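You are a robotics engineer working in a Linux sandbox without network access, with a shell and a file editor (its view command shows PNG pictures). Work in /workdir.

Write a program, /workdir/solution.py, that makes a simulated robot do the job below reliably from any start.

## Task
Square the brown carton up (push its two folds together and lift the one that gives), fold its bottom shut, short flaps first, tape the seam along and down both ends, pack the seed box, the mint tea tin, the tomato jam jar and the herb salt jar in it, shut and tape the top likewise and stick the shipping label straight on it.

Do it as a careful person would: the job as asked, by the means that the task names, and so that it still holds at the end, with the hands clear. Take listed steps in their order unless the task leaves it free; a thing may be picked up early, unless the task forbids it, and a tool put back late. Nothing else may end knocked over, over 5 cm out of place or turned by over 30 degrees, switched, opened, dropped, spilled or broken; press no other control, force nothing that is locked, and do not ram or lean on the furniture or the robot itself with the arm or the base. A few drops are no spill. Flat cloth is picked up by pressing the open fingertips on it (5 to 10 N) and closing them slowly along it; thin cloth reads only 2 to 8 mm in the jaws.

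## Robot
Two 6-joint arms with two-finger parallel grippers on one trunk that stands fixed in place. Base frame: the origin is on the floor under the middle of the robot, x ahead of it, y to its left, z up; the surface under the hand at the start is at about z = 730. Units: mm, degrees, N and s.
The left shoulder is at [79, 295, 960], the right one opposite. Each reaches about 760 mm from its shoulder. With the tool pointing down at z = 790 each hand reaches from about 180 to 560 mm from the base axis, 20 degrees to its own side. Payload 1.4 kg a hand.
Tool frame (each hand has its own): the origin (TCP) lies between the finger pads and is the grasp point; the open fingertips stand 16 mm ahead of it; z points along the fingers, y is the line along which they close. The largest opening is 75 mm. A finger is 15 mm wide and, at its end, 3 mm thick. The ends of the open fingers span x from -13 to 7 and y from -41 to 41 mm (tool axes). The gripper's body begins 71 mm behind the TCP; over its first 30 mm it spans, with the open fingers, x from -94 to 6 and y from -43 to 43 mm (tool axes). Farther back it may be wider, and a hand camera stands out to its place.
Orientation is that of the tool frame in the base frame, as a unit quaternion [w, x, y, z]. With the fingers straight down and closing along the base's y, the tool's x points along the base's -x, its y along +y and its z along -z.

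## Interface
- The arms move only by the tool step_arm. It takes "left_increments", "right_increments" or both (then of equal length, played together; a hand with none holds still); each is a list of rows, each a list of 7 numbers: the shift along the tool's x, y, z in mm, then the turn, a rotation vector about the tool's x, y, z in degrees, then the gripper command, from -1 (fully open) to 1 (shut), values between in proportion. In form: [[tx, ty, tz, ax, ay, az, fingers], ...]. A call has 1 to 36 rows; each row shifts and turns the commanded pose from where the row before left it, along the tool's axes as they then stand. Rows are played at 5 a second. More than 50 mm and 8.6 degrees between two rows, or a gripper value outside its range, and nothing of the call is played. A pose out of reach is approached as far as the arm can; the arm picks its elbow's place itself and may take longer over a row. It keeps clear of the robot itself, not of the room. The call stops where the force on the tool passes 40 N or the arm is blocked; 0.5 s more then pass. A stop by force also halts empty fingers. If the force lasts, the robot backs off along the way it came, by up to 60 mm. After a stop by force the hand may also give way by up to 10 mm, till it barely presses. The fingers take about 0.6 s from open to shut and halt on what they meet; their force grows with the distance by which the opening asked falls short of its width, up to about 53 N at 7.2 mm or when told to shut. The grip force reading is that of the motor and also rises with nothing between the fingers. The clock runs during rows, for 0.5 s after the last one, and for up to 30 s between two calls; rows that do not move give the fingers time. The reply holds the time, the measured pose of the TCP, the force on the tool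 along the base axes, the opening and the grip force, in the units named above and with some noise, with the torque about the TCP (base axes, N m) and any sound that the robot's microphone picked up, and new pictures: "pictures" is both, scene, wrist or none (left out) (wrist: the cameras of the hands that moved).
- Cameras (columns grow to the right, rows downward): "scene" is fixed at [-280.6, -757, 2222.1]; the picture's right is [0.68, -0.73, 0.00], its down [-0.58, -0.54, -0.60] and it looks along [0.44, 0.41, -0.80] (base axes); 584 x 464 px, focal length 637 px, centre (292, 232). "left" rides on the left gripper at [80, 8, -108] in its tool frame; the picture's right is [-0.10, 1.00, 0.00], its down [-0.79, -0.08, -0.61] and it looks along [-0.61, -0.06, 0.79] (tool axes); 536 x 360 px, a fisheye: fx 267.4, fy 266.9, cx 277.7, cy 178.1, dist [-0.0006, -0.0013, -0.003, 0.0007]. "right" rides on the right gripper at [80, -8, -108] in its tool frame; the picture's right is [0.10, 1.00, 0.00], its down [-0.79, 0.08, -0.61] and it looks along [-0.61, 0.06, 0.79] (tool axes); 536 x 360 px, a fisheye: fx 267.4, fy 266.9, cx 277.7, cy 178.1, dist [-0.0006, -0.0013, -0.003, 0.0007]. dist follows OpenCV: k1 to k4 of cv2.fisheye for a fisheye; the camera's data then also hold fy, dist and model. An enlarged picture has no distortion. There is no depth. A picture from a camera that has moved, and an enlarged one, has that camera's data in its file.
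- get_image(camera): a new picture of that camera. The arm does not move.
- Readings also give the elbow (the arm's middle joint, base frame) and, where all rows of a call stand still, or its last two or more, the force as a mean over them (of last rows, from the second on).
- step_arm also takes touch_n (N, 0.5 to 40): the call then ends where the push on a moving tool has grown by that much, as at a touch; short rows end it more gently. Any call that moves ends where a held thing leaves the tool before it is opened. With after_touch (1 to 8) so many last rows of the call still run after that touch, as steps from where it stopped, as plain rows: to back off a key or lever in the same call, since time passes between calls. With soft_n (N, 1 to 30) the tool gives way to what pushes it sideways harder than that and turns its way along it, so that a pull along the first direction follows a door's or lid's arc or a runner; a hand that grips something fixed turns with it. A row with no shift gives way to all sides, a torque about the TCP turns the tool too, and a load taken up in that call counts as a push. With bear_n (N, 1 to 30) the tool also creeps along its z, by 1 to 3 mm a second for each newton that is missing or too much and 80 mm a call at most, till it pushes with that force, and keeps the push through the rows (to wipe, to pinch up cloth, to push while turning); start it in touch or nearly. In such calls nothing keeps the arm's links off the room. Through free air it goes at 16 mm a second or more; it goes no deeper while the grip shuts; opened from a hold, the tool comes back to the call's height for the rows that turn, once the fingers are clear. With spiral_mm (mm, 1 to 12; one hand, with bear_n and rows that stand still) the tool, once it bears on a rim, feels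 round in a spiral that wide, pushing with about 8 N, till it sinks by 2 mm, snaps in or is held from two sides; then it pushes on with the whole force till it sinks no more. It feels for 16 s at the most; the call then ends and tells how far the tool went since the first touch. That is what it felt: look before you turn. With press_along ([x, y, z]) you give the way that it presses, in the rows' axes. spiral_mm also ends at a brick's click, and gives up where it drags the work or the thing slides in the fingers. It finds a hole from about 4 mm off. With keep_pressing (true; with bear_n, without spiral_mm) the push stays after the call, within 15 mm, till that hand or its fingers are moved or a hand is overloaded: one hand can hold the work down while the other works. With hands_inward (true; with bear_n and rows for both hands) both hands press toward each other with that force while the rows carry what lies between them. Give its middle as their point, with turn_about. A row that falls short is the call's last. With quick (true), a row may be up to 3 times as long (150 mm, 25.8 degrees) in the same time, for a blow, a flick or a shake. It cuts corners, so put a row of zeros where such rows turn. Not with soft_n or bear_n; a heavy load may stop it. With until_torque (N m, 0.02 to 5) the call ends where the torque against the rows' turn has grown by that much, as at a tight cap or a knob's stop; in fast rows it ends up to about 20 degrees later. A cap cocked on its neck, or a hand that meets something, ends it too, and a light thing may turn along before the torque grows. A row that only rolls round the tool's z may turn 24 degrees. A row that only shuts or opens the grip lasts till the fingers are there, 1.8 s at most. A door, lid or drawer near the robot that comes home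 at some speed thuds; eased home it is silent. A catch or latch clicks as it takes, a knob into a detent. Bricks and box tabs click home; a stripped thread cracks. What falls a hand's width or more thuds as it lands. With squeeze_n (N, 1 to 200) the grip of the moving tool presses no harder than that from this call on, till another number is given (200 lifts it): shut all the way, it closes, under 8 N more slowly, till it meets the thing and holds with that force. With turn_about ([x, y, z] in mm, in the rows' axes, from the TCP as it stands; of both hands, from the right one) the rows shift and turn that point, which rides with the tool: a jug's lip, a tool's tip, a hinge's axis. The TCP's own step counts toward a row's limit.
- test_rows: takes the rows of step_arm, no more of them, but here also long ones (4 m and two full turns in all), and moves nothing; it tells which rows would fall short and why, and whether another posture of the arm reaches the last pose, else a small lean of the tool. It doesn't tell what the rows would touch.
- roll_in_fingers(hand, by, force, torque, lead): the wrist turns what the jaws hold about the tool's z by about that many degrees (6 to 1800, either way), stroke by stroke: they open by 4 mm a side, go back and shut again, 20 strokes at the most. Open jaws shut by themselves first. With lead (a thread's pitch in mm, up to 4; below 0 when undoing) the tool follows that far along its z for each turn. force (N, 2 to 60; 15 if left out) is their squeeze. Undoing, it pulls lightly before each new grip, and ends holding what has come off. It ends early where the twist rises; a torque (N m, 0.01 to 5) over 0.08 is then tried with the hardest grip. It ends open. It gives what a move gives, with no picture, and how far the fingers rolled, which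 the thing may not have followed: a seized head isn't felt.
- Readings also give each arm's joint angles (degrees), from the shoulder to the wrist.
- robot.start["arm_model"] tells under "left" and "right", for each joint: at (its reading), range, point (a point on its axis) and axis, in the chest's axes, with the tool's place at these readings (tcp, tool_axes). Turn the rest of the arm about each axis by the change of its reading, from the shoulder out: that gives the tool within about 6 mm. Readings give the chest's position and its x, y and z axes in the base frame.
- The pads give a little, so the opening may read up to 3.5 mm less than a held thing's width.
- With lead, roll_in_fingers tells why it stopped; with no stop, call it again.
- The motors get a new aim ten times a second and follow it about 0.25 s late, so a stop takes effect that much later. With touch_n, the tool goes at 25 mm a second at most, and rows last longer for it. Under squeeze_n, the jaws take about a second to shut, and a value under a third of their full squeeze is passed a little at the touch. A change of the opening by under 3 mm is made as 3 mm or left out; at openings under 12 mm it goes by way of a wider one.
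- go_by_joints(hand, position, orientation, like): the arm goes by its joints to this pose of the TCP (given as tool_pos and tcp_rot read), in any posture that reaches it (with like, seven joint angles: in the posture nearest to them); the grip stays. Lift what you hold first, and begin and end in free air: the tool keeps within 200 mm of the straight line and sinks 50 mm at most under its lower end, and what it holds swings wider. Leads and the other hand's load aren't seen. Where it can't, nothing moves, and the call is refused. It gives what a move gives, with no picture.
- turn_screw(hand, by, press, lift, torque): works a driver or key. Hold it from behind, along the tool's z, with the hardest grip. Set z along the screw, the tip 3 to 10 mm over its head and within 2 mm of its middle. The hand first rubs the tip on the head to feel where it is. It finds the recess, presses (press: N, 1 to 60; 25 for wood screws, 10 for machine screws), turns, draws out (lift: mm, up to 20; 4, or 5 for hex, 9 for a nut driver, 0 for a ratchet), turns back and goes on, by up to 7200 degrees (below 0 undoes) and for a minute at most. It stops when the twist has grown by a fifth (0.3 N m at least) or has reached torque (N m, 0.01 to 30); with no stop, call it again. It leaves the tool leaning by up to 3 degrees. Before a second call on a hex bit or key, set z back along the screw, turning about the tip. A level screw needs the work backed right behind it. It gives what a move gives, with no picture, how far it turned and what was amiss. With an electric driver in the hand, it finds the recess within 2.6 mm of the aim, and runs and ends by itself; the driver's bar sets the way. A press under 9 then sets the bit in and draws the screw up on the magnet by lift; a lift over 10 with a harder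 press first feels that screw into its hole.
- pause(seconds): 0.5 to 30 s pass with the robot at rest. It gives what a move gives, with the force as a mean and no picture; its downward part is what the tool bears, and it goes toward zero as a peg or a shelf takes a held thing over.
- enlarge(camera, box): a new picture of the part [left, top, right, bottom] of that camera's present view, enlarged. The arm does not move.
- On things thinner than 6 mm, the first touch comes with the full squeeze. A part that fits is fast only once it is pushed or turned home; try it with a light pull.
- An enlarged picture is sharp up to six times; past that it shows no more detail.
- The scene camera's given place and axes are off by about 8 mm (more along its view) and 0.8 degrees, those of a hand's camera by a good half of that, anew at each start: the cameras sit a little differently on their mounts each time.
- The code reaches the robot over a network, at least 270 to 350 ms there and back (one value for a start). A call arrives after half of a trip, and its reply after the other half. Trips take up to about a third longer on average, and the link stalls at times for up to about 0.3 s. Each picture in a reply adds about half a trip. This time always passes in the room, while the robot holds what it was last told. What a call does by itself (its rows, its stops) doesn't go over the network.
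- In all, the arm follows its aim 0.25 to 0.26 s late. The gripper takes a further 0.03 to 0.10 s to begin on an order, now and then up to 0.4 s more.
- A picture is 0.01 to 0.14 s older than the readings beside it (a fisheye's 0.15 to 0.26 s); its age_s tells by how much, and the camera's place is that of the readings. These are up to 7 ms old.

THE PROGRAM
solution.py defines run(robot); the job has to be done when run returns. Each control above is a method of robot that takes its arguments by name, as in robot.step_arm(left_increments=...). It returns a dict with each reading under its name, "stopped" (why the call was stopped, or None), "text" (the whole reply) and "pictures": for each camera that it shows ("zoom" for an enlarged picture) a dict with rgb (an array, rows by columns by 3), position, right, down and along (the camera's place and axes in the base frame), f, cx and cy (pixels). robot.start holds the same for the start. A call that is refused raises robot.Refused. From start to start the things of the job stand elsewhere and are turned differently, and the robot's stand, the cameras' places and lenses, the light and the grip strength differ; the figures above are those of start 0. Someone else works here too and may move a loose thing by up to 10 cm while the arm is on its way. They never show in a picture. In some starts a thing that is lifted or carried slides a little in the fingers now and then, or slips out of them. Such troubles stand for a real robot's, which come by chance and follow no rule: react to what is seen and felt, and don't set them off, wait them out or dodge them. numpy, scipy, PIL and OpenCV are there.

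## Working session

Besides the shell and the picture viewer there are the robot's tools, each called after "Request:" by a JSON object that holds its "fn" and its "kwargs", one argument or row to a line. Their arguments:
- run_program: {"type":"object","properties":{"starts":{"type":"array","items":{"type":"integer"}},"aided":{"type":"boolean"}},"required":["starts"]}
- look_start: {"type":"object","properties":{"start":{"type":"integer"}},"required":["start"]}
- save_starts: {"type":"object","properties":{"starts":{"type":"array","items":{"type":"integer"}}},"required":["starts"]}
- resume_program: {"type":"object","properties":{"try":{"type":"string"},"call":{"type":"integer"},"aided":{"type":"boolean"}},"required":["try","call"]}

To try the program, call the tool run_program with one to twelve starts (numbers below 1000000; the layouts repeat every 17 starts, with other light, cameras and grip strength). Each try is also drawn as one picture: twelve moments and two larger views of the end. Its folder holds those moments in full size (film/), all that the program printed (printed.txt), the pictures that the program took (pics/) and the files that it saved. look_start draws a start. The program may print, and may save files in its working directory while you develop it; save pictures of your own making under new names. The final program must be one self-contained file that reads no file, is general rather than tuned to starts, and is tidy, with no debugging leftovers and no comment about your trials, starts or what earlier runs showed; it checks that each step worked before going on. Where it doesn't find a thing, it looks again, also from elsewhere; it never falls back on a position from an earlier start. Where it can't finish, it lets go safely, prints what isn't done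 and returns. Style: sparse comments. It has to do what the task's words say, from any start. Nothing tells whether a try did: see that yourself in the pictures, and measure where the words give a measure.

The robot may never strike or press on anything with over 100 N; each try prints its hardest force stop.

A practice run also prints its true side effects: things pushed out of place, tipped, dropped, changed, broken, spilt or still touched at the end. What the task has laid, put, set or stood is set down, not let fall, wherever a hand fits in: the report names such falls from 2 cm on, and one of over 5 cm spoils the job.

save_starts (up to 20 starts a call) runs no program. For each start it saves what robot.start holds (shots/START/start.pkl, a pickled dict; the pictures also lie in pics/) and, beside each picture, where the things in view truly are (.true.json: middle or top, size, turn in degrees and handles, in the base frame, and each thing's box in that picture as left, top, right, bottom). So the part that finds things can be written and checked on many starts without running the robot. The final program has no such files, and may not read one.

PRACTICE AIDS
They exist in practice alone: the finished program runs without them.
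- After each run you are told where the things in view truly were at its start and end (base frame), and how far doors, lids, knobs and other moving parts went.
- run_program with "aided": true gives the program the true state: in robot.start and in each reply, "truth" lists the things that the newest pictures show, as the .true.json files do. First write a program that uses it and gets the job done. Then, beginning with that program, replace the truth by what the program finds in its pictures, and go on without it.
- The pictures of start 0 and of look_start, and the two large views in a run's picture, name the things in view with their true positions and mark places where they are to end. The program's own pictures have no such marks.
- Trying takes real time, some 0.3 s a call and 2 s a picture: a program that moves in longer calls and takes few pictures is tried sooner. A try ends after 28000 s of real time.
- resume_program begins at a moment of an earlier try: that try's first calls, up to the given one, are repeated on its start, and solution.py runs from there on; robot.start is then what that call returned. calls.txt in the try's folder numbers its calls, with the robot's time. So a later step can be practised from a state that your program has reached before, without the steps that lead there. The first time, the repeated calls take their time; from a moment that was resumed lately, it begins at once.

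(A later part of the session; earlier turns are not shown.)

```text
truly, parts that move: brown carton left bottom flap turns from 90 (shut) to 0 (open) degrees: 0 at the start, 0 to 110.1 on the way, 89.7 at the end; brown carton front bottom flap turns from 90 (shut) to 0 (open) degrees: 0 at the start, 0 to 90.3 on the way, 90 at the end; brown carton left wall turns from 90 (shut) to 0 (open) degrees: 2 at the start, 2 to 135 on the way, 90 at the end; brown carton back bottom flap turns from 90 (shut) to 0 (open) degrees: 0 at the start, -17.3 to 90.3 on the way, 90 at the end; brown carton right bottom flap turns from 90 (shut) to 0 (open) degrees: -0 at the start, -0 to 109 on the way, 89.7 at the end; brown carton back wall turns from 90 (shut) to 0 (open) degrees: 178 at the start, 45 to 178 on the way, 90 at the end; brown carton left top flap turns from 90 (shut) to 0 (open) degrees: 0 at the start, 0 to 144.8 on the way, 84.9 at the end; brown carton front top flap turns from 90 (shut) to 0 (open) degrees: 0 at the start, -9.7 to 75.8 on the way, 31 at the end
0:0 1:154 2:238 3:288 4:409 5:591 6:646 mint tea tin: the hand does not get down
7:1168 Mishap: stopped in row 7 (right hand): the force on the tool passed its limit at 49 N (the readings are from after the stop); the commanded pose is now the measured one
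Mishap: stopped in row 12 (right hand): the force on the tool passed its limit at 49 N (the readings are from after the stop); the commanded pose is now the measured one
Mishap: stopped in row 12 (right hand): the force on the tool passed its limit at 51 N (the readings are from after the stop); the commanded pose is now the measured one
Mishap: stopped in row 12 (right hand): the force on the tool passed its limit at 49 N (the readings are from after the stop); the commanded pose is now the measured one
Mishap: stopped in row 12 (right hand): the force on the tool passed its limit at 50 N (the readings are from after the stop); the commanded pose is now the measured one
Mishap: stopped in row 13 (right hand): the force on the tool passed its limit at 46 N (the readings are from after the stop); the commanded pose is now the measured one
Mishap: stopped in row 12 (right hand): the force on the tool passed its limit at 47 N (the readings are from after the stop); the commanded pose is now the measured one
Mishap: stopped in row 12 (right hand): the force on the tool passed its limit at 50 N (the readings are from after the stop); the commanded pose is now the measured one
Mishap: stopped in row 12 (right hand): the force on the tool passed its limit at 46 N (the readings are from after the stop); the commanded pose is now the measured one
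Traceback (most recent call last):
  File "solution.py", line 2322, in develop
    step()
    ~~~~^^
  File "solution.py", line 1805, in fold_shut
    raise Trouble('the flaps do not stay folded')
<run_path>.Trouble: the flaps do not stay folded

t1496 real 3962 cpu 188

start 43: the program ran to its end; ended at 1521 s after 489 calls; force stops 0; side effects: none; picture: runs/069_start43/film.png
truly, at the start (base frame, mm): brown carton middle [453.0, -174.0, 732.0], turned -88.0 degrees; seed box middle [477.0, 38.0, 745.0], turned 156.0 degrees; brown carton inside top [409.0, -175.0, 813.0], turned -88.0 degrees; mint tea tin middle [445.0, 260.0, 762.0], turned 140.0 degrees; tomato jam jar middle [415.0, 132.0, 761.0], turned 26.0 degrees; herb salt jar middle [563.0, 115.0, 759.0], turned 98.0 degrees; shipping label middle [659.0, 65.0, 805.0], turned -98.0 degrees; brown carton front bottom flap middle [362.0, -177.0, 732.0], turned to 0.0 degrees (shut 90.0, open 0.0); brown carton left bottom flap middle [365.0, -142.0, 738.0], turned to 0.0 degrees (shut 90.0, open 0.0); brown carton left wall middle [452.0, -138.0, 738.0], turned to 2.0 degrees (shut 90.0, open 0.0); brown carton back bottom flap middle [367.0, -337.0, 741.0], turned to 0.0 degrees (shut 90.0, open 0.0); brown carton back wall middle [459.0, -333.0, 741.0], turned to 178.0 degrees (shut 90.0, open 0.0); brown carton left top flap middle [539.0, -135.0, 738.0], turned to 0.0 degrees (shut 90.0, open 0.0); brown carton front top flap middle [544.0, -170.0, 732.0], turned to 0.0 degrees (shut 90.0, open 0.0); brown carton back top flap middle [550.0, -330.0, 741.0], turned to 0.0 degrees (shut 90.0, open 0.0); wooden tray middle [530.0, 546.0, 747.0], turned -90.0 degrees
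truly, at the end (base frame, mm): brown carton middle [561.0, -163.0, 782.0], turned -81.0 degrees; shipping label middle [442.0, -193.0, 835.0], turned -172.0 degrees; brown carton back top flap middle [439.0, -182.0, 833.0], turned to 90.0 degrees (shut 90.0, open 0.0); brown carton right top flap middle [493.0, -251.0, 829.0], turned to 89.8 degrees (shut 90.0, open 0.0); brown carton back wall middle [399.0, -188.0, 782.0], turned to 89.7 degrees (shut 90.0, open 0.0); brown carton right wall middle [499.0, -291.0, 782.0], turned to 90.3 degrees (shut 90.0, open 0.0); brown carton front top flap middle [521.0, -169.0, 833.0], turned to 90.1 degrees (shut 90.0, open 0.0); brown carton left top flap middle [468.0, -100.0, 829.0], turned to 89.8 degrees (shut 90.0, open 0.0); brown carton back bottom flap middle [439.0, -182.0, 732.0], turned to 90.0 degrees (shut 90.0, open 0.0); brown carton left wall middle [462.0, -60.0, 782.0], turned to 90.3 degrees (shut 90.0, open 0.0); wooden tray middle [530.0, 546.0, 747.0], turned -90.0 degrees; red tape gun middle [533.0, -559.0, 759.0], turned 28.0 degrees
truly, parts that move: brown carton front bottom flap turns from 90 (shut) to 0 (open) degrees: 0 at the start, -0.5 to 90.3 on the way, 90 at the end; brown carton left bottom flap turns from 90 (shut) to 0 (open) degrees: 0 at the start, 0 to 111.4 on the way, 89.7 at the end; brown carton left wall turns from 90 (shut) to 0 (open) degrees: 2 at the start, 2 to 135 on the way, 90.3 at the end; brown carton back bottom flap turns from 90 (shut) to 0 (open) degrees: 0 at the start, -18 to 90.3 on the way, 90 at the end; brown carton back wall turns from 90 (shut) to 0 (open) degrees: 178 at the start, 45 to 178 on the way, 89.7 at the end; brown carton left top flap turns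 from 90 (shut) to 0 (open) degrees: 0 at the start, 0 to 98.5 on the way, 89.8 at the end; brown carton front top flap turns from 90 (shut) to 0 (open) degrees: 0 at the start, -10 to 90.3 on the way, 90.1 at the end; brown carton back top flap turns from 90 (shut) to 0 (open) degrees: 0 at the start, -9.3 to 90.3 on the way, 90 at the end
0:0 1:210 2:289 3:340 4:462 5:637 6:717 7:1108 8:1221 9:1389 10:1389 END
t1521 real 4257 cpu 151

start 45: the program ran to its end; ended at 1542 s after 500 calls; force stops 0; side effects: none; picture: runs/069_start45/film.png
truly, at the start (base frame, mm): brown carton middle [510.0, -87.0, 732.0], turned -90.0 degrees; seed box middle [680.0, 35.0, 745.0], turned 98.0 degrees; brown carton inside top [465.0, -87.0, 813.0], turned -90.0 degrees; mint tea tin middle [482.0, 286.0, 762.0], turned 114.0 degrees; tomato jam jar middle [384.0, 95.0, 761.0], turned -162.0 degrees; herb salt jar middle [561.0, 230.0, 759.0], turned 112.0 degrees; shipping label middle [645.0, 178.0, 805.0], turned -90.0 degrees; brown carton front bottom flap middle [419.0, -87.0, 732.0], turned to 0.0 degrees (shut 90.0, open 0.0); brown carton left bottom flap middle [423.0, -52.0, 738.0], turned to 0.0 degrees (shut 90.0, open 0.0); brown carton back bottom flap middle [419.0, -247.0, 741.0], turned to 0.0 degrees (shut 90.0, open 0.0); brown carton left wall middle [510.0, -52.0, 738.0], turned to 2.0 degrees (shut 90.0, open 0.0); brown carton back wall middle [510.0, -247.0, 741.0], turned to 178.0 degrees (shut 90.0, open 0.0); wooden tray middle [530.0, 596.0, 747.0], turned -90.0 degrees; brown carton left top flap middle [597.0, -52.0, 738.0], turned to 0.0 degrees (shut 90.0, open 0.0); brown carton front top flap middle [601.0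, -87.0, 732.0], turned to 0.0 degrees (shut 90.0, open 0.0); brown carton back top flap middle [601.0, -247.0, 741.0], turned to 0.0 degrees (shut 90.0, open 0.0)
truly, at the end (base frame, mm): brown carton middle [575.0, -67.0, 782.0], turned -50.0 degrees; shipping label middle [487.0, -145.0, 835.0], turned -140.0 degrees; brown carton back top flap middle [477.0, -141.0, 833.0], turned to 90.0 degrees (shut 90.0, open 0.0); brown carton back wall middle [446.0, -168.0, 782.0], turned to 87.8 degrees (shut 90.0, open 0.0); brown carton right top flap middle [561.0, -174.0, 829.0], turned to 89.8 degrees (shut 90.0, open 0.0); brown carton left top flap middle [460.0, -60.0, 829.0], turned to 89.8 degrees (shut 90.0, open 0.0); brown carton front top flap middle [544.0, -93.0, 833.0], turned to 90.1 degrees (shut 90.0, open 0.0); brown carton right wall middle [586.0, -206.0, 782.0], turned to 92.2 degrees (shut 90.0, open 0.0); red tape gun middle [542.0, -499.0, 759.0], turned 6.0 degrees; brown carton left wall middle [435.0, -28.0, 782.0], turned to 92.2 degrees (shut 90.0, open 0.0)
truly, parts that move: brown carton front bottom flap turns from 90 (shut) to 0 (open) degrees: 0 at the start, 0 to 90.3 on the way, 90 at the end; brown carton left bottom flap turns from 90 (shut) to 0 (open) degrees: 0 at the start, 0 to 109.9 on the way, 89.7 at the end; brown carton back bottom flap turns from 90 (shut) to 0 (open) degrees: 0 at the start, -14.8 to 90.3 on the way, 90 at the end; brown carton left wall turns from 90 (shut) to 0 (open) degrees: 2 at the start, 2 to 135 on the way, 92.2 at the end; brown carton back wall turns from 90 (shut) to 0 (open) degrees: 178 at the start, 45 to 178 on the way, 87.8 at the end; brown carton left top flap turns from 90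 (shut) to 0 (open) degrees: 0 at the start, -0.1 to 97.7 on the way, 89.8 at the end; brown carton front top flap turns from 90 (shut) to 0 (open) degrees: 0 at the start, -10.5 to 90.3 on the way, 90.1 at the end; brown carton back top flap turns from 90 (shut) to 0 (open) degrees: 0 at the start, -9.2 to 90.3 on the way, 90 at the end
0:0 1:158 2:237 3:298 4:424 5:619 6:698 7:1082 8:1230 9:1398 10:1421 END
t1542 real 4316 cpu 167

start 46: the program ran to its end; ended at 1471 s after 486 calls; force stops 0; side effects: none; picture: runs/069_start46/film.png
truly, at the start (base frame, mm): brown carton middle [460.0, -37.0, 732.0], turned -90.0 degrees; seed box middle [465.0, 325.0, 745.0], turned -44.0 degrees; brown carton inside top [415.0, -37.0, 813.0], turned -90.0 degrees; mint tea tin middle [558.0, 115.0, 762.0], turned -152.0 degrees; tomato jam jar middle [316.0, 176.0, 761.0], turned 70.0 degrees; herb salt jar middle [370.0, 278.0, 759.0], turned -84.0 degrees; shipping label middle [595.0, 228.0, 805.0], turned -90.0 degrees; brown carton front bottom flap middle [369.0, -37.0, 732.0], turned to 0.0 degrees (shut 90.0, open 0.0); brown carton left bottom flap middle [373.0, -2.0, 738.0], turned to 0.0 degrees (shut 90.0, open 0.0); brown carton back bottom flap middle [369.0, -197.0, 741.0], turned to 0.0 degrees (shut 90.0, open 0.0); brown carton right bottom flap middle [373.0, -232.0, 735.0], turned to -0.0 degrees (shut 90.0, open 0.0); brown carton left wall middle [460.0, -2.0, 738.0], turned to 2.0 degrees (shut 90.0, open 0.0); brown carton back wall middle [460.0, -197.0, 741.0], turned to 178.0 degrees (shut 90.0, open 0.0); brown carton right wall middle [460.0, -232.0, 735.0], turned to 2.0 degrees (shut 90.0, open 0.0); label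 feeder middle [621.0, 228.0, 767.0], turned -90.0 degrees; brown carton left top flap middle [547.0, -2.0, 738.0], turned to 0.0 degrees (shut 90.0, open 0.0)
truly, at the end (base frame, mm): shipping label middle [449.0, -145.0, 835.0], turned -143.0 degrees; brown carton back top flap middle [442.0, -142.0, 833.0], turned to 90.0 degrees (shut 90.0, open 0.0); brown carton back wall middle [409.0, -167.0, 782.0], turned to 89.9 degrees (shut 90.0, open 0.0); brown carton right top flap middle [521.0, -176.0, 829.0], turned to 89.8 degrees (shut 90.0, open 0.0); red tape gun middle [499.0, -457.0, 759.0], turned 7.0 degrees; brown carton left top flap middle [427.0, -56.0, 829.0], turned to 89.8 degrees (shut 90.0, open 0.0); brown carton right wall middle [546.0, -208.0, 782.0], turned to 90.1 degrees (shut 90.0, open 0.0); brown carton front top flap middle [507.0, -91.0, 833.0], turned to 90.1 degrees (shut 90.0, open 0.0); brown carton back bottom flap middle [442.0, -142.0, 732.0], turned to 90.0 degrees (shut 90.0, open 0.0); brown carton left wall middle [402.0, -24.0, 782.0], turned to 90.1 degrees (shut 90.0, open 0.0); label feeder middle [621.0, 228.0, 767.0], turned -90.0 degrees
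truly, parts that move: brown carton front bottom flap turns from 90 (shut) to 0 (open) degrees: 0 at the start, -0.4 to 90.3 on the way, 90 at the end; brown carton left bottom flap turns from 90 (shut) to 0 (open) degrees: 0 at the start, 0 to 112.8 on the way, 89.7 at the end; brown carton back bottom flap turns from 90 (shut) to 0 (open) degrees: 0 at the start, -17.2 to 90.3 on the way, 90 at the end; brown carton right bottom flap turns from 90 (shut) to 0 (open) degrees: -0 at the start, -0 to 108 on the way, 89.7 at the end; brown carton left wall turns from 90 (shut) to 0 (open) degrees: 2 at the start, 2 to 135 on the way, 90.1 at the end; brown carton back wall turns from 90 (shut) to 0 (open) degrees: 178 at the start, 45 to 178 on the way, 89.9 at the end; brown carton right wall turns from 90 (shut) to 0 (open) degrees: 2 at the start, 2 to 135 on the way, 90.1 at the end; brown carton left top flap turns from 90 (shut) to 0 (open) degrees: 0 at the start, 0 to 99.5 on the way, 89.8 at the end
0:0 1:140 2:218 3:268 4:428 5:615 6:667 7:1018 8:1166 9:1324 10:1367 END
t1471 real 4150 cpu 143

start 47: the program ran to its end; ended at 750 s after 256 calls; force stops 0; side effects: none; picture: runs/069_start47/film.png
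truly, at the start (base frame, mm): brown carton middle [255.0, -105.0, 732.0], turned -61.0 degrees; seed box middle [259.0, 257.0, 745.0], turned -159.0 degrees; brown carton inside top [216.0, -127.0, 813.0], turned -61.0 degrees; mint tea tin middle [321.0, 99.0, 762.0], turned -31.0 degrees; tomato jam jar middle [213.0, 96.0, 761.0], turned -127.0 degrees; herb salt jar middle [389.0, 279.0, 759.0], turned 81.0 degrees; shipping label middle [452.0, 114.0, 805.0], turned -80.0 degrees; brown carton left top flap middle [315.0, -32.0, 738.0], turned to 0.0 degrees (shut 90.0, open 0.0); brown carton front top flap middle [335.0, -61.0, 732.0], turned to 0.0 degrees (shut 90.0, open 0.0); brown carton left wall middle [238.0, -74.0, 738.0], turned to 2.0 degrees (shut 90.0, open 0.0); label feeder middle [478.0, 118.0, 767.0], turned -80.0 degrees; brown carton back top flap middle [413.0, -201.0, 741.0], turned to 0.0 degrees (shut 90.0, open 0.0); brown carton back wall middle [333.0, -245.0, 741.0], turned to 178.0 degrees (shut 90.0, open 0.0); brown carton left bottom flap middle [162.0, -117.0, 738.0], turned to 0.0 degrees (shut 90.0, open 0.0); brown carton front bottom flap middle [175.0, -149.0, 732.0], turned to 0.0 degrees (shut 90.0, open 0.0); brown carton back bottom flap middle [253.0, -289.0, 741.0], turned to 0.0 degrees (shut 90.0, open 0.0)
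truly, at the end (base frame, mm): brown carton middle [434.0, -143.0, 782.0], turned -82.0 degrees; seed box middle [259.0, 257.0, 745.0], turned -159.0 degrees; mint tea tin middle [292.0, 155.0, 762.0], turned 59.0 degrees; tomato jam jar middle [223.0, 357.0, 761.0], turned -127.0 degrees; herb salt jar middle [389.0, 279.0, 759.0], turned 81.0 degrees; shipping label middle [452.0, 115.0, 805.0], turned -81.0 degrees; brown carton right top flap middle [369.0, -270.0, 870.0], turned to 0.9 degrees (shut 90.0, open 0.0); brown carton back top flap middle [271.0, -166.0, 874.0], turned to -1.4 degrees (shut 90.0, open 0.0); brown carton right wall middle [369.0, -271.0, 782.0], turned to 89.8 degrees (shut 90.0, open 0.0); brown carton front top flap middle [435.0, -143.0, 874.0], turned to -1.4 degrees (shut 90.0, open 0.0); brown carton back wall middle [272.0, -166.0, 782.0], turned to 90.2 degrees (shut 90.0, open 0.0); red tape gun middle [349.0, -526.0, 759.0], turned 22.0 degrees; brown carton right bottom flap middle [363.0, -230.0, 735.0], turned to 89.8 degrees (shut 90.0, open 0.0); brown carton left top flap middle [337.0, -39.0, 870.0], turned to -0.0 degrees (shut 90.0, open 0.0); wooden tray middle [330.0, 546.0, 747.0], turned -90.0 degrees; brown carton back bottom flap middle [312.0, -161.0, 732.0], turned to 90.0 degrees (shut 90.0, open 0.0)
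truly, parts that move: brown carton left top flap turns from 90 (shut) to 0 (open) degrees: 0 at the start, 0 to 0 on the way, -0 at the end; brown carton front top flap turns from 90 (shut) to 0 (open) degrees: 0 at the start, -11.2 to 1.2 on the way, -1.4 at the end; brown carton left wall turns from 90 (shut) to 0 (open) degrees: 2 at the start, 2 to 135 on the way, 89.8 at the end; brown carton back top flap turns from 90 (shut) to 0 (open) degrees: 0 at the start, -10 to 3.2 on the way, -1.4 at the end; brown carton back wall turns from 90 (shut) to 0 (open) degrees: 178 at the start, 45 to 178 on the way, 90.2 at the end; brown carton left bottom flap turns from 90 (shut) to 0 (open) degrees: 0 at the start, 0 to 113.3 on the way, 89.8 at the end; brown carton front bottom flap turns from 90 (shut) to 0 (open) degrees: 0 at the start, -1.5 to 90.2 on the way, 90.1 at the end; brown carton back bottom flap turns from 90 (shut) to 0 (open) degrees: 0 at the start, -17.8 to 90.3 on the way, 90 at the end
0:0 1:165 2:285 3:332 4:450 5:614 6:690 Traceback (most recent call last):
  File "solution.py", line 2322, in develop
    step()
    ~~~~^^
  File "solution.py", line 1861, in fill
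    self.pack()
    ~~~~~~~~~^^
  File "solution.py", line 1601, in pack
    self.bring(name, choose)
    ~~~~~~~~~~^^^^^^^^^^^^^^
  File "solution.py", line 1528, in bring
    raise Trouble(f'the {name} could not be moved')
<run_path>.Trouble: the seed box could not be moved

t744 real 2194 cpu 107

start 49: the program ran to its end; ended at 1677 s after 516 calls; force stops 0; side effects: none; picture: runs/069_start49/film.png
truly, at the start (base frame, mm): brown carton middle [397.0, -143.0, 732.0], turned -57.0 degrees; seed box middle [391.0, 76.0, 745.0], turned 82.0 degrees; brown carton inside top [360.0, -168.0, 813.0], turned -57.0 degrees; mint tea tin middle [397.0, 258.0, 762.0], turned 37.0 degrees; tomato jam jar middle [311.0, 126.0, 761.0], turned -21.0 degrees; herb salt jar middle [379.0, 349.0, 759.0], turned 39.0 degrees; shipping label middle [582.0, 162.0, 805.0], turned -95.0 degrees; brown carton left bottom flap middle [305.0, -161.0, 738.0], turned to 0.0 degrees (shut 90.0, open 0.0); brown carton left wall middle [378.0, -114.0, 738.0], turned to 2.0 degrees (shut 90.0, open 0.0); brown carton front bottom flap middle [320.0, -193.0, 732.0], turned to 0.0 degrees (shut 90.0, open 0.0); brown carton left top flap middle [451.0, -66.0, 738.0], turned to 0.0 degrees (shut 90.0, open 0.0); brown carton front top flap middle [474.0, -94.0, 732.0], turned to 0.0 degrees (shut 90.0, open 0.0); label feeder middle [608.0, 160.0, 767.0], turned -95.0 degrees; brown carton back bottom flap middle [407.0, -327.0, 741.0], turned to 0.0 degrees (shut 90.0, open 0.0); brown carton back wall middle [484.0, -278.0, 741.0], turned to 178.0 degrees (shut 90.0, open 0.0); brown carton right bottom flap middle [430.0, -355.0, 735.0], turned to -0.0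 degrees (shut 90.0, open 0.0)
truly, at the end (base frame, mm): brown carton middle [502.0, -112.0, 782.0], turned -57.0 degrees; shipping label middle [410.0, -179.0, 835.0], turned -147.0 degrees; brown carton back top flap middle [400.0, -179.0, 833.0], turned to 90.1 degrees (shut 90.0, open 0.0); brown carton back wall middle [365.0, -201.0, 782.0], turned to 90.1 degrees (shut 90.0, open 0.0); brown carton right top flap middle [476.0, -220.0, 829.0], turned to 89.8 degrees (shut 90.0, open 0.0); brown carton right wall middle [498.0, -254.0, 782.0], turned to 89.9 degrees (shut 90.0, open 0.0); brown carton left top flap middle [392.0, -93.0, 829.0], turned to 89.8 degrees (shut 90.0, open 0.0); brown carton front top flap middle [468.0, -134.0, 833.0], turned to 90.1 degrees (shut 90.0, open 0.0); brown carton back bottom flap middle [400.0, -179.0, 732.0], turned to 90.0 degrees (shut 90.0, open 0.0); red tape gun middle [504.0, -468.0, 759.0], turned -5.0 degrees; brown carton left wall middle [370.0, -59.0, 782.0], turned to 89.9 degrees (shut 90.0, open 0.0); wooden tray middle [430.0, 596.0, 747.0], turned -90.0 degrees
truly, parts that move: brown carton left bottom flap turns from 90 (shut) to 0 (open) degrees: 0 at the start, 0 to 109.8 on the way, 89.7 at the end; brown carton left wall turns from 90 (shut) to 0 (open) degrees: 2 at the start, 2 to 135 on the way, 89.9 at the end; brown carton front bottom flap turns from 90 (shut) to 0 (open) degrees: 0 at the start, -1.5 to 90.3 on the way, 90 at the end; brown carton left top flap turns from 90 (shut) to 0 (open) degrees: 0 at the start, 0 to 99.6 on the way, 89.8 at the end; brown carton front top flap turns from 90 (shut) to 0 (open) degrees: 0 at the start, -10.9 to 90.3 on the way, 90.1 at the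 end; brown carton back bottom flap turns from 90 (shut) to 0 (open) degrees: 0 at the start, -18.9 to 90.3 on the way, 90 at the end; brown carton back wall turns from 90 (shut) to 0 (open) degrees: 178 at the start, 45 to 178 on the way, 90.1 at the end; brown carton right bottom flap turns from 90 (shut) to 0 (open) degrees: -0 at the start, -0 to 111.7 on the way, 89.7 at the end
0:0 1:295 2:411 3:461 4:587 5:778 6:830 7:1214 8:1368 9:1531 10:1565 END
t1677 real 4511 cpu 193

start 50: the program ran to its end; ended at 1483 s after 470 calls; force stops 0; side effects: none; picture: runs/069_start50/film.png
truly, at the start (base frame, mm): brown carton middle [335.0, -155.0, 732.0], turned -100.0 degrees; seed box middle [397.0, 40.0, 745.0], turned -79.0 degrees; brown carton inside top [291.0, -147.0, 813.0], turned -100.0 degrees; mint tea tin middle [289.0, 199.0, 762.0], turned -176.0 degrees; tomato jam jar middle [238.0, 22.0, 761.0], turned -75.0 degrees; herb salt jar middle [362.0, 141.0, 759.0], turned 8.0 degrees; shipping label middle [506.0, 190.0, 805.0], turned -104.0 degrees; brown carton left wall middle [341.0, -121.0, 738.0], turned to 2.0 degrees (shut 90.0, open 0.0); brown carton left bottom flap middle [255.0, -105.0, 738.0], turned to 0.0 degrees (shut 90.0, open 0.0); brown carton front bottom flap middle [245.0, -139.0, 732.0], turned to 0.0 degrees (shut 90.0, open 0.0); brown carton back wall middle [306.0, -312.0, 741.0], turned to 178.0 degrees (shut 90.0, open 0.0); brown carton back bottom flap middle [216.0, -296.0, 741.0], turned to 0.0 degrees (shut 90.0, open 0.0); brown carton left top flap middle [427.0, -136.0, 738.0], turned to 0.0 degrees (shut 90.0, open 0.0); brown carton front top flap middle [425.0, -172.0, 732.0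], turned to 0.0 degrees (shut 90.0, open 0.0); wooden tray middle [380.0, 546.0, 747.0], turned -90.0 degrees; brown carton right bottom flap middle [214.0, -331.0, 735.0], turned to -0.0 degrees (shut 90.0, open 0.0)
truly, at the end (base frame, mm): brown carton middle [502.0, -90.0, 782.0], turned -58.0 degrees; shipping label middle [405.0, -169.0, 835.0], turned -149.0 degrees; brown carton back top flap middle [398.0, -156.0, 833.0], turned to 90.1 degrees (shut 90.0, open 0.0); brown carton back wall middle [364.0, -177.0, 782.0], turned to 90.1 degrees (shut 90.0, open 0.0); brown carton right top flap middle [474.0, -198.0, 829.0], turned to 89.8 degrees (shut 90.0, open 0.0); brown carton right wall middle [496.0, -232.0, 782.0], turned to 89.9 degrees (shut 90.0, open 0.0); brown carton front top flap middle [468.0, -111.0, 833.0], turned to 90.1 degrees (shut 90.0, open 0.0); brown carton left top flap middle [392.0, -69.0, 829.0], turned to 89.8 degrees (shut 90.0, open 0.0); wooden tray middle [380.0, 546.0, 747.0], turned -90.0 degrees; brown carton back bottom flap middle [398.0, -156.0, 732.0], turned to 90.0 degrees (shut 90.0, open 0.0); red tape gun middle [410.0, -566.0, 759.0], turned -2.0 degrees; label feeder middle [531.0, 183.0, 767.0], turned -104.0 degrees; brown carton left wall middle [370.0, -35.0, 782.0], turned to 89.9 degrees (shut 90.0, open 0.0)
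truly, parts that move: brown carton left wall turns from 90 (shut) to 0 (open) degrees: 2 at the start, 2 to 135 on the way, 89.9 at the end; brown carton left bottom flap turns from 90 (shut) to 0 (open) degrees: 0 at the start, 0 to 108.5 on the way, 89.7 at the end; brown carton front bottom flap turns from 90 (shut) to 0 (open) degrees: 0 at the start, -1.5 to 90.3 on the way, 90 at the end; brown carton back wall turns from 90 (shut) to 0 (open) degrees: 178 at the start, 45 to 178 on the way, 90.1 at the end; brown carton back bottom flap turns from 90 (shut) to 0 (open) degrees: 0 at the start, -17.9 to 90.3 on the way, 90 at the end; brown carton left top flap turns from 90 (shut) to 0 (open) degrees: 0 at the start, 0 to 96.9 on the way, 89.8 at the end; brown carton front top flap turns from 90 (shut) to 0 (open) degrees: 0 at the start, -9 to 90.3 on the way, 90.1 at the end; brown carton right bottom flap turns from 90 (shut) to 0 (open) degrees: -0 at the start, -0 to 114.5 on the way, 89.7 at the end
0:0 1:186 2:301 3:349 4:471 5:653 6:735 7:1044 8:1194 9:1349 10:1375 END
t1483 real 4068 cpu 129
```

```bash
cd /workdir; cat dev/d.sh; W=170 sh dev/d.sh 069_start47 6 6 'xxxx' | tail -30; echo; W=170 sh dev/d.sh 069_start36 6 6 'travel\|fit' | tail -75
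```

```text
# d.sh RUN FROM_STEP [TO_STEP] [grep -v pattern]
sed -n "/^===== $2 /,/^===== ${3:-99} /p" /workdir/runs/$1/dbg.txt | grep -v "travel:${4:+\|$4}" | sed -E 's/<[a-z_]+:[0-9]*//g; s/<[a-z_]*//g; s/ hand out of reach, approached as far as the arm can//; s/ front\([-0-9,]*\)//' | cut -c1-${W:-150}
place_for (350,-150,8)
option left 0
option right -8
option left 12
option right -8
  245 t728 hold_sides:1810 L(369,2,802) f(-1,2,0) w0 R(430,-235,800) f(3,-2,-1) w0 
  246 t730 hold_sides:1811 L(370,-2,804) f(-3,8,0) w0 R(427,-230,801) f(1,-7,-1) w0 
  247 t734 carry:1820 L(339,-31,802) f(-1,7,1) w0 R(368,-264,801) f(-1,-6,2) w0 
  248 t737 carry:1821 L(336,4,803) f(2,-0,-2) w0 R(379,-304,807) f(-1,1,1) w0 
    fit (349,-150,8,91,-1,1,-2,1) q0.91 n170 [0.9 0.8 0.5 0.6 2.2 1.3 1.3 1.5] 3
    fit (349,-150,8,91,-1,1,-2,1) q0.90 n171 [0.9 0.8 0.5 0.6 2.2 1.3 1.3 1.5] 3
    fit (349,-150,8,91,-1,1,-2,1) q0.89 n174 [0.9 0.8 0.5 0.6 2.2 1.2 1.3 1.5] 3
BOX (349,-150,8,91,-1,1,-2,1) true 
place_for (349,-150,8)
    fit (349,-150,8,91,-1,1,-2,1) q0.89 n167 [0.9 0.8 0.5 0.6 2.2 1.4 1.4 1.5] 3
BOX (349,-150,8,91,-1,1,-2,1) true 
Traceback (most recent call last):
  File "solution.py", line 2322, in develop
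    step()
    ~~~~^^
  File "solution.py", line 1861, in fill
    self.pack()
    ~~~~~~~~~^^
  File "solution.py", line 1601, in pack
    self.bring(name, choose)
    ~~~~~~~~~~^^^^^^^^^^^^^^
  File "solution.py", line 1528, in bring
    raise Trouble(f'the {name} could not be moved')
>.Trouble: the seed box could not be moved


option right -8
  261 t818 hold_sides:1810 L(466,2,801) f(-2,2,0) w0 R(523,-234,799) f(3,-1,-2) w0 
  262 t820 hold_sides:1811 L(467,-2,803) f(-4,10,1) w0 R(522,-229,800) f(3,-9,-2) w0 
  263 t823 carry:1820 L(459,-47,803) f(-3,9,1) w0 R(488,-279,800) f(1,-7,1) w0 
  264 t825 carry:1821 L(456,-10,804) f(3,-2,-2) w0 R(499,-317,807) f(-2,1,1) w0 
BOX (467,-165,9,91,-0,1,-1,-1) true 
place_for (467,-165,9)
  270 t848 drag:1499 L(710,7,753) f(-0,0,5) w0 
  271 t855 drag:1500 L(639,39,815) f(3,-2,-2) w0 
NOTE seed box (637,37,190) 0.83 (0,0,10) None
  272 t856 drag:1502 L(636,41,813) f(1,-0,-2) w75 
NOTE seed box (703,3,11) 0.63 (0,0,10) None
  280 t888 drag:1499 L(703,6,754) f(2,-1,5) w0 
  281 t894 drag:1500 L(648,61,813) f(2,-1,-2) w0 
NOTE seed box (646,59,11) 0.63 (0,0,10) None
  282 t896 drag:1502 L(647,62,813) f(2,-1,-1) w75 
NOTE seed box (657,25,168) 0.80 (-10,0,0) None
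BOX (467,-165,9,90,-0,1,-1,-1) true 
  293 t929 drag:1499 L(659,28,773) f(1,-1,4) w0 
  294 t935 drag:1500 L(587,60,832) f(2,-1,-3) w0 
NOTE seed box (585,59,168) 0.80 (-10,0,0) None
  295 t937 drag:1502 L(586,61,831) f(2,-1,-2) w75 
NOTE seed box (638,33,-23) 0.97 (0,0,10) None
BOX (467,-165,9,90,-0,1,-1,-1) true 
  306 t969 drag:1499 L(635,35,755) f(-1,1,6) w0 
  307 t975 drag:1500 L(564,68,812) f(1,0,-2) w0 
NOTE seed box (565,67,-23) 0.97 (0,0,10) None
  308 t977 drag:1502 L(563,70,811) f(1,-0,-2) w75 
NOTE seed box (628,40,-24) 0.99 (0,0,10) None
BOX (467,-165,9,90,-0,1,-1,-1) true 
  319 t1012 drag:1499 L(627,43,756) f(-1,0,6) w0 
  320 t1018 drag:1500 L(555,76,814) f(1,-1,-2) w0 
NOTE seed box (555,74,-24) 0.99 (0,0,10) None
  321 t1020 drag:1502 L(554,77,812) f(1,-0,-2) w75 
NOTE seed box (588,58,337) 0.99 (-10,0,0) None
BOX (467,-165,9,90,-0,1,-1,-1) true 
  332 t1054 drag:1499 L(589,58,774) f(-2,1,7) w0 
  333 t1060 drag:1500 L(511,64,831) f(-0,1,-2) w0 
NOTE seed box (508,64,337) 0.99 (-10,0,0) None
  334 t1062 drag:1502 L(510,65,830) f(0,-0,-2) w75 
NOTE seed box (564,64,161) 0.73 (0,0,10) None
  343 t1095 drag:1499 L(565,65,757) f(-2,1,7) w0 
  344 t1101 drag:1500 L(489,43,812) f(1,-0,-2) w0 
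NOTE seed box (487,44,161) 0.73 (0,0,10) None
  345 t1102 drag:1502 L(489,44,812) f(1,-0,-2) w75 
NOTE seed box (566,66,162) 0.78 (0,0,10) None
  353 t1130 drag:1499 L(567,67,757) f(0,-0,5) w0 
  354 t1136 drag:1500 L(491,46,813) f(0,1,-2) w0 
NOTE seed box (488,45,162) 0.78 (0,0,10) None
  355 t1138 drag:1502 L(490,47,812) f(1,0,-2) w75 
NOTE seed box (567,64,161) 0.83 (0,0,10) None
  363 t1165 drag:1499 L(570,64,757) f(-2,1,7) w0 
  364 t1171 drag:1500 L(492,43,813) f(0,-0,-2) w0 
NOTE seed box (490,43,161) 0.83 (0,0,10) None
  365 t1172 drag:1502 L(492,44,812) f(0,-0,-2) w75 
NOTE seed box (570,62,161) 0.85 (0,0,10) None
  373 t1203 drag:1499 L(570,61,757) f(-2,-0,7) w0 
  374 t1209 drag:1500 L(494,41,812) f(-0,1,-2) w0 
NOTE seed box (492,41,161) 0.85 (0,0,10) None
  375 t1210 drag:1502 L(493,42,812) f(1,-0,-2) w75 
NOTE seed box (575,62,161) 0.76 (0,0,10) None
Traceback (most recent call last):
  File "solution.py", line 2322, in develop
    step()
    ~~~~^^
  File "solution.py", line 1861, in fill
    self.pack()
    ~~~~~~~~~^^
  File "solution.py", line 1601, in pack
    self.bring(name, choose)
    ~~~~~~~~~~^^^^^^^^^^^^^^
  File "solution.py", line 1528, in bring
    raise Trouble(f'the {name} could not be moved')
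>.Trouble: the seed box could not be moved
```

```bash
cd /workdir; sed -n 175,263p src/i_carton.py
```

```text
        self.move(left=front(front_rest), mm=15, hold=2)
        self.jaws('left', 20, 0, squeeze_n=200)
        self.check_pinch('left')
        self.move(left=[front(a) for a in (10, 20, 30, 40) if a > front_rest], mm=8, deg=4, hold=2)
        self.move(right=[press(20), press(90)], mm=12)
        self.move(left=[front(a) for a in (52, 65, 80)], mm=8, deg=5, hold=4)
        self.move(left=front(49), deg=5, hold=3, openings={'left': (0, 0, 0, 0, 0, 22)})
        self.move(left=front(49, 55), mm=15)

    def fold_shut(self):
        pulls = [104, 112, 120, 128] if self.top == ON_FLAPS else []
        for _ in range(10):
            square, front, left, back, right = self.box[3:]
            if min(front, back) > 33:
                return
            if min(left, right) > 40 and square > 83:
                self.settle(FOLDING, leeway=3)
                self.attempt(self.fold_long)
                self.locate_standing(self.box, TENT, HALF, BEGUN, hands=['right'])
            elif pulls and not 87.5 < square < 95:
                self.settle(STANDING_UP, leeway=2)
                self.attempt(self.true_up, pulls.pop(0))
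                self.locate_standing(self.box, OPEN, BEGUN, hands=['right'])
            else:
                self.settle(FOLDING, leeway=2)
                self.attempt(self.fold_short)
                self.locate_standing(self.box, BEGUN, OPEN, hands=['left'])
        raise Trouble('the flaps do not stay folded')

    def hold_sides(self, C, x, z, turns):
        aim = lambda h, *k: side_grip(C, h, x, z, turns[h], *k)
        self.approach({h: aim(h, 32) for h in SIDE})
        self.both(aim, [(0,)], mm=10, hold=1)
        self.both(aim, [(0, 11)], mm=10, hold=2)

    def carry(self, goal):
        """Move the standing carton between two fingertips."""
        C, D = self.crease_frame(), frame(*goal, TABLE + self.top)
        first, last = ({h: self.option(CARRYING[h], F) for h in SIDE} for F in (C, D))
        lift = 0 if self.packed else 10
        aim = lambda h, t, up, *k: side_grip(blend(C, D, t), h, 0, up - 34, first[h] + t * (last[h] - first[h]), *k)
        self.hold_sides(C, 0, -34, first)
        self.both(aim, [(t, lift, 0, 11) for t in (0, 0.33, 0.67, 1)] + [(1, 0, 0, 11)], mm=10, deg=5, hold=2)
        self.both(aim, [(1, 0, 0), (1, 5, 32)], mm=10)

    def settle(self, task, leeway=0):
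        """Bring the standing carton to a place that suits the task."""
        for _ in range(3):
            goal = self.place_for(task, self.top, self.box, self.obstacles('carton', *['gun'] * (task is TAPING)), ENOUGH - leeway)
            if distance(goal, self.box) < 8:
                return
            self.attempt(self.carry, goal)
            self.locate_moved(goal)

    def swing_round(self):
        """Quarter turns: lifted off centre between two fingertips, the carton swings round by its weight."""
        first = int(self.top == ON_WALL)
        C = frame(*self.box[:3], TABLE + ON_FLAPS) @ pose(-6.5 * first * X)
        turns = {h: self.option(TURNING[h], C) for h in SIDE}
        aim = lambda h, x, z, *k: side_grip(C, h, x, z, turns[h], *k)
        self.hold_sides(C, *PIVOTS[first][0], turns)
        for path, then in list(zip(PIVOTS, ([(*PIVOTS[1][0], 20), (*PIVOTS[1][0], 0)], [(0, -20, 45)])))[first:]:
            self.both(aim, [(*path[0], 0, 11)], mm=10, hold=2)
            self.both(aim, [(*p, 0, 11) for p in path[1:-1]], mm=10, hold=3)
            self.both(aim, [(*path[-1], 0, 11)], mm=10, hold=2)
            self.both(aim, [(*path[-1], 0), (*path[-1], 22)] + then, mm=10, hold=1)

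    def turn_over(self):
        for _ in range(4):
            if self.top == ON_FLAPS:
                self.settle(TURNING_OVER)
            self.attempt(self.swing_round)
            place = np.r_[self.box[:3], 90]
            self.locate((ON_BOTTOM, np.r_[place, OPEN]), (ON_WALL, place), (ON_FLAPS, np.r_[place, SHUT]), hands=['right'])
            if self.top == ON_BOTTOM:
                return
        raise Trouble('the carton does not turn over')

    def fill(self):
        self.settle(OPENING_OUT, leeway=2)
        self.attempt(self.spread_flaps)
        self.locate_standing(self.box, (-4, 0, -4, 0))
        self.settle(PACKING)
        self.pack()
        for name in self.packed:
            del self.things[name]
        self.locate_standing(self.box, hands=['right'])
```

```bash
cd /workdir; cat dev/rep.py; for r in 40 39; do echo == $r; W=170 sh dev/d.sh 069_start$r 6 7 'fit\|option\|hold_sides\|carry\|let_loose\|  File\|^    [a-z~]' | cut -c1-150 | tail -62; done
```

```text
# offline access to a run: job(run, step) restores a snapshot; at(j, L, n) takes call n
__name__='x'
exec(open('/workdir/dev/off.py').read()); exec(open('/workdir/dev/wrap.py').read())
def job(run,step):
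    r=R_(); r.start=pickle.load(open(f'/workdir/runs/{run}/start.pkl','rb')); j=Job(r); L=load_log(run)
    restore(j,[s for s in pickle.load(open(f'/workdir/runs/{run}/snaps.pkl','rb')) if s[0]==step][0][3]); return j,L
def goto(j,L,n):
    for name,k,rep in L[:n]:
        if name=='step_arm':
            j.take(rep)
            for h in SIDE:
                if h+'_increments' in k: j.arms[h].opening=(1-k[h+'_increments'][-1][6])*37.5
def views_at(j,L,*ns):
    V=[]
    for n in ns:
        goto(j,L,n); (c,p),=L[n-1][2]['pictures'].items(); V.append(j.view('scene' if c=='zoom' else c,p))
    return V
== 40
===== 6 pack the items call 283
place_for (500,-60,16)
BOX (619,-38,62,91,-3,3,5,-0) true 
place_for (515,-30,16)
BOX (626,-24,62,90,-3,3,6,-0) true 
place_for (515,-30,16)
BOX (634,-20,63,90,-0,2,6,1) true 
ANCHOR right False
ANCHOR right True
ANCHOR right False
ANCHOR right True
  322 t911 spread_flaps:1738 L(643,-22,867) f(-9,3,22) w0 R(504,-136,884) f(-1,0,0) w0 
ANCHOR right False
ANCHOR right True
  324 t914 spread_flaps:1739 L(645,-21,867) f(-8,3,19) w0 R(504,-134,884) f(-1,-1,0) w0 
ANCHOR right False
ANCHOR right True
  326 t916 spread_flaps:1740 L(642,-28,867) f(-7,4,18) w0 R(504,-132,883) f(2,0,1) w0 
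BOX (660,-68,87,89,-8,1,8,3) true 
place_for (500,-195,8)
ANCHOR right False
ANCHOR right True
ANCHOR left False
ANCHOR left True
ANCHOR left False
ANCHOR left True
ANCHOR left False
ANCHOR left True
ANCHOR left True
BOX (660,-68,87,89,-8,1,8,1) true 
place_for (500,-195,8)
ANCHOR right True
  352 t985 attempt:1625 R(404,-207,809) f(-1,-1,0) w22 
ANCHOR right False
ANCHOR right True
  354 t988 attempt:1628 R(413,-198,866) f(-2,-1,0) w22 
BOX (660,-68,87,89,-8,0,6,1) true 
place_for (500,-195,8)
ANCHOR right False
ANCHOR right True
ANCHOR left False
ANCHOR left True
ANCHOR right False
ANCHOR right True
ANCHOR right False
ANCHOR right True
ANCHOR right True
ANCHOR left True
BOX (660,-60,86,89,-14,-0,4,1) true 
Traceback (most recent call last):
>.Trouble: the seed box could not be moved

== 39
NOTE mint tea tin (395,95,-32) 0.72 (0,0,10) None
  391 t1266 transfer:1436 R(396,91,765) f(-1,-1,1) w74 
  392 t1269 transfer:1437 R(396,91,762) f(1,2,2) w52 
  393 t1271 transfer:1441 R(399,95,838) f(0,-0,-1) w52 
  396 t1288 set_down:1460 R(409,-77,789) f(-0,1,0) w52 
  397 t1290 set_down:1461 R(410,-77,770) f(-0,-0,0) w52 
TRANSFER True mint tea tin right ease1.8 -10 (392,92,148) (411,-76,-84,0)
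NOTE tomato jam jar (536,204,-34) 0.63 (0,0,10) None
TRANSFER False tomato jam jar left ease5.5 0 (456,172,345) (392,60,9)
NOTE tomato jam jar (538,204,3) 0.50 (0,0,10) None
  409 t1332 transfer:1436 L(543,204,765) f(-0,0,1) w72 
  410 t1334 transfer:1437 L(545,205,763) f(-3,1,0) w51 
  411 t1336 transfer:1441 L(545,205,838) f(1,-0,-3) w51 
  413 t1342 set_down:1460 L(396,49,784) f(-0,2,2) w51 
  414 t1344 set_down:1461 L(395,51,764) f(-1,2,2) w51 
TRANSFER True tomato jam jar left ease5.5 10 (536,204,345) (392,44,7)
BOX (403,-127,5,90,0,50,2,14) true 
NOTE tomato jam jar (394,50,-314) 0.52 (0,0,10) None
  431 t1406 transfer:1436 R(395,46,767) f(-0,-0,1) w72 
  432 t1408 transfer:1437 R(396,46,765) f(1,2,2) w51 
  433 t1410 transfer:1441 R(397,47,839) f(-0,1,-4) w51 
  435 t1419 set_down:1460 R(402,-199,796) f(0,-1,0) w51 
  436 t1421 set_down:1461 R(405,-199,776) f(-0,-0,-1) w51 
TRANSFER True tomato jam jar right ease5.1 -10 (392,44,135) (412,-196,87,8)
NOTE herb salt jar (664,66,5) 0.72 (0,0,10) None
  442 t1448 transfer:1436 L(679,69,766) f(-0,0,1) w66 
  443 t1451 transfer:1437 L(679,70,765) f(-2,1,1) w45 
  444 t1453 transfer:1441 L(678,71,838) f(1,-1,-2) w45 
  446 t1464 set_down:1460 L(385,58,781) f(-0,0,0) w45 
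  447 t1466 set_down:1461 L(389,53,767) f(-2,2,4) w45 
TRANSFER True herb salt jar left ease2.7 53 (662,67,15) (376,60,-37)
BOX (404,-123,4,90,-1,54,3,10) true 
NOTE herb salt jar (381,61,-27) 0.73 (0,0,10) None
  464 t1518 transfer:1436 R(383,58,757) f(-1,-0,1) w66 
  465 t1520 transfer:1437 R(385,60,756) f(-2,-2,2) w45 
  466 t1522 transfer:1441 R(385,60,830) f(1,0,-2) w45 
ANCHOR right True
!! stopped in row 19 (right hand): the force on the tool passed its limit at 47 N (the readings are from after the stop); the commanded pose is now th
  469 t1534 set_down:1460 R(388,-144,819) f(-0,-0,2) w45 
  470 t1537 transfer:1448 R(395,-141,953) f(-0,0,-2) w45 
  472 t1546 set_down:1460 R(381,62,778) f(-1,-1,0) w45 
  473 t1548 set_down:1461 R(382,62,757) f(-0,-0,-0) w45 
NOTE herb salt jar (375,63,16) 0.72 (0,0,10) None
BOX (404,-122,4,89,-1,55,1,13) true 
NOTE herb salt jar (378,60,31) 0.64 (0,0,10) None
  495 t1620 transfer:1436 R(380,60,758) f(-1,-0,1) w66 
  496 t1622 transfer:1437 R(380,60,756) f(-1,-1,1) w45 
  497 t1625 transfer:1441 R(382,61,831) f(0,0,-3) w45 
ANCHOR right True
!! stopped in row 20 (right hand): the force on the tool passed its limit at 42 N (the readings are from after the stop); the commanded pose is now th
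  500 t1637 set_down:1460 R(388,-143,818) f(1,-1,2) w45 
  501 t1640 transfer:1448 R(396,-141,954) f(0,0,-3) w45 
  503 t1648 set_down:1460 R(380,61,778) f(1,0,-1) w45 
  504 t1650 set_down:1461 R(380,61,758) f(-0,-0,-0) w45 
NOTE herb salt jar (375,60,11) 0.69 (0,0,10) None
Traceback (most recent call last):
>.Trouble: the carton is not as it should be
```

```bash
cd /workdir; W=170 sh dev/d.sh 069_start40 5 6 'fit\|option\|  File\|^    [a-z~]' | cut -c1-170 | tail -50;  echo == 39; W=170 sh dev/d.sh 069_start39 6 7 'fit\|option\|hold_sides\|carry\|  File\|^    [a-z~]' | cut -c1-150 | head -48
```

```text
  223 t673 carry:1820 L(509,-41,912) f(-2,1,5) w0 R(552,-210,909) f(-0,1,11) w0 
  224 t676 carry:1821 L(495,13,887) f(2,-1,-1) w0 R(580,-259,910) f(-5,4,11) w0 
BOX (551,-135,61,89,89,90,93,90) true 
place_for (530,-135,16)
ANCHOR right False
ANCHOR right True
ANCHOR right False
ANCHOR right True
  234 t700 hold_sides:1810 L(449,-69,882) f(-2,2,0) w0 R(541,-186,868) f(-2,0,1) w0 
ANCHOR right False
ANCHOR right True
  236 t703 hold_sides:1811 L(457,-78,892) f(-2,3,-1) w0 R(533,-182,864) f(3,0,1) w0 
ANCHOR right True
  238 t706 carry:1820 L(458,-78,897) f(0,0,-2) w0 R(547,-221,884) f(4,-2,-0) w0 
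  239 t708 carry:1821 L(415,-51,888) f(2,-3,-0) w0 R(579,-283,885) f(-5,1,-1) w0 
ANCHOR left True
BOX (577,-103,64,90,89,90,98,90) true 
place_for (530,-135,16)
ANCHOR right False
ANCHOR right True
  249 t731 hold_sides:1810 L(470,-44,880) f(-2,2,0) w0 R(535,-153,858) f(0,-0,1) w0 
ANCHOR right False
ANCHOR right True
  251 t734 hold_sides:1811 L(474,-45,883) f(-0,0,1) w0 R(535,-153,859) f(-2,-1,1) w0 
ANCHOR right True
  253 t736 carry:1820 L(476,-46,889) f(-1,0,-2) w0 R(545,-222,882) f(2,0,-1) w0 
  254 t739 carry:1821 L(427,-24,881) f(2,-2,-2) w0 R(577,-283,885) f(-4,2,-0) w0 
ANCHOR left True
BOX (592,-80,63,89,88,90,101,90) true 
ANCHOR right False
ANCHOR right True
  264 t761 hold_sides:1810 L(462,-64,851) f(-1,3,-0) w0 R(538,-169,838) f(1,1,-0) w0 
ANCHOR right False
ANCHOR right True
  266 t764 hold_sides:1811 L(466,-67,856) f(-0,-2,-0) w0 R(539,-169,838) f(1,0,-0) w0 
ANCHOR right False
ANCHOR right True
  268 t767 swing_round:1840 L(466,-67,856) f(0,-2,1) w0 R(530,-167,838) f(1,-0,1) w0 
ANCHOR right False
ANCHOR right True
  270 t769 swing_round:1841 L(470,-62,879) f(1,-3,-1) w0 R(522,-161,849) f(-4,1,0) w0 
  271 t772 swing_round:1842 L(469,-56,819) f(-1,0,1) w0 R(524,-128,852) f(-5,0,1) w0 
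  272 t776 swing_round:1843 L(443,-57,753) f(-1,2,2) w0 R(546,-152,810) f(-2,-0,-0) w0 
  273 t778 swing_round:1840 L(453,-72,763) f(-1,1,-0) w0 R(525,-144,809) f(0,-0,-1) w0 
ANCHOR right True
  275 t781 swing_round:1841 L(466,-53,811) f(1,-2,-2) w0 R(524,-125,854) f(1,-1,-1) w0 
  276 t783 swing_round:1842 L(465,-52,772) f(-0,0,1) w0 R(527,-123,826) f(-2,-0,1) w0 
  277 t787 swing_round:1843 L(413,-23,824) f(-1,1,-2) w0 R(537,-149,863) f(6,-1,-0) w0 
BOX (606,-57,60,91,-6,2,6,-1) true 
===== 6 pack the items call 283
== 39
===== 6 pack the items call 289
place_for (482,-5,23)
  293 t939 spread_flaps:1738 L(525,22,894) f(0,-0,2) w0 R(433,-31,892) f(4,1,1) w0 
  294 t943 spread_flaps:1739 L(565,34,898) f(-7,-1,0) w0 R(402,-42,892) f(6,3,0) w0 
  295 t945 spread_flaps:1740 L(542,24,947) f(-2,0,-1) w0 R(428,-34,943) f(-2,-2,-1) w0 
BOX (483,-7,22,91,-0,-0,-2,3) true 
place_for (470,-150,8)
BOX (472,-123,9,91,-1,-0,-0,8) true 
place_for (470,-150,8)
BOX (429,-135,14,90,0,28,3,10) true 
place_for (440,-150,0)
BOX (424,-143,6,91,-1,27,2,15) true 
NOTE seed box (556,274,85) 0.77 (0,0,10) None
  341 t1112 transfer:1436 L(565,277,745) f(-0,2,4) w68 
  342 t1114 transfer:1437 L(565,276,743) f(-2,1,2) w46 
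  343 t1116 transfer:1441 L(566,276,817) f(0,0,-2) w46 
  345 t1123 set_down:1460 L(398,49,763) f(-3,2,-0) w46 
  346 t1125 set_down:1461 L(398,49,744) f(-2,1,5) w46 
  347 t1127 let_loose:1466 L(399,48,743) f(-1,1,2) w57 
  348 t1129 let_loose:1469 L(403,46,818) f(0,-1,-1) w57 
TRANSFER True seed box left ease3.0 22 (554,274,355) (392,44,7)
BOX (424,-144,6,91,-1,27,2,16) true 
  353 t1148 drag:1499 L(393,47,761) f(-3,2,9) w0 
  354 t1154 drag:1500 L(380,122,819) f(-1,0,-2) w0 
NOTE seed box (375,122,-263) 0.77 (0,0,10) None
  355 t1156 drag:1502 L(377,125,816) f(1,-1,-1) w75 
NOTE seed box (386,79,286) 0.93 (-10,0,0) None
BOX (424,-144,6,91,-1,27,2,16) true 
NOTE seed box (390,79,286) 1.00 (-10,0,0) None
  367 t1190 transfer:1436 R(392,77,753) f(-0,-1,1) w50 
  368 t1193 transfer:1437 R(393,79,752) f(-1,-1,0) w29 
  369 t1195 transfer:1441 R(394,79,827) f(-0,1,-2) w29 
  371 t1206 set_down:1460 R(459,-143,788) f(-1,-1,4) w29 
  372 t1208 set_down:1461 R(463,-142,769) f(-0,-2,6) w29 
  373 t1210 let_loose:1466 R(463,-142,769) f(-1,-2,5) w39 
  374 t1214 let_loose:1469 R(462,-144,958) f(-1,1,-2) w39 
TRANSFER True seed box right ease-4.3 10 (386,79,376) (469,-139,-92,20)
NOTE mint tea tin (398,246,32) 0.66 (0,0,10) None
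  378 t1229 transfer:1436 L(400,249,765) f(-0,-0,1) w75 
  379 t1232 transfer:1437 L(401,250,764) f(-2,-0,1) w52 
  380 t1234 transfer:1441 L(403,249,840) f(0,1,-2) w52 
  382 t1241 set_down:1460 L(394,94,785) f(-1,0,1) w52 
  383 t1243 set_down:1461 L(395,93,765) f(-0,0,0) w52 
  384 t1245 let_loose:1466 L(394,95,763) f(-1,0,0) w64 
  385 t1247 let_loose:1469 L(396,93,840) f(0,1,-2) w64 
TRANSFER True mint tea tin left ease5.5 0 (401,249,26) (392,92,-32)
BOX (424,-144,6,91,-1,27,2,16) true 
NOTE mint tea tin (395,95,-32) 0.72 (0,0,10) None
```

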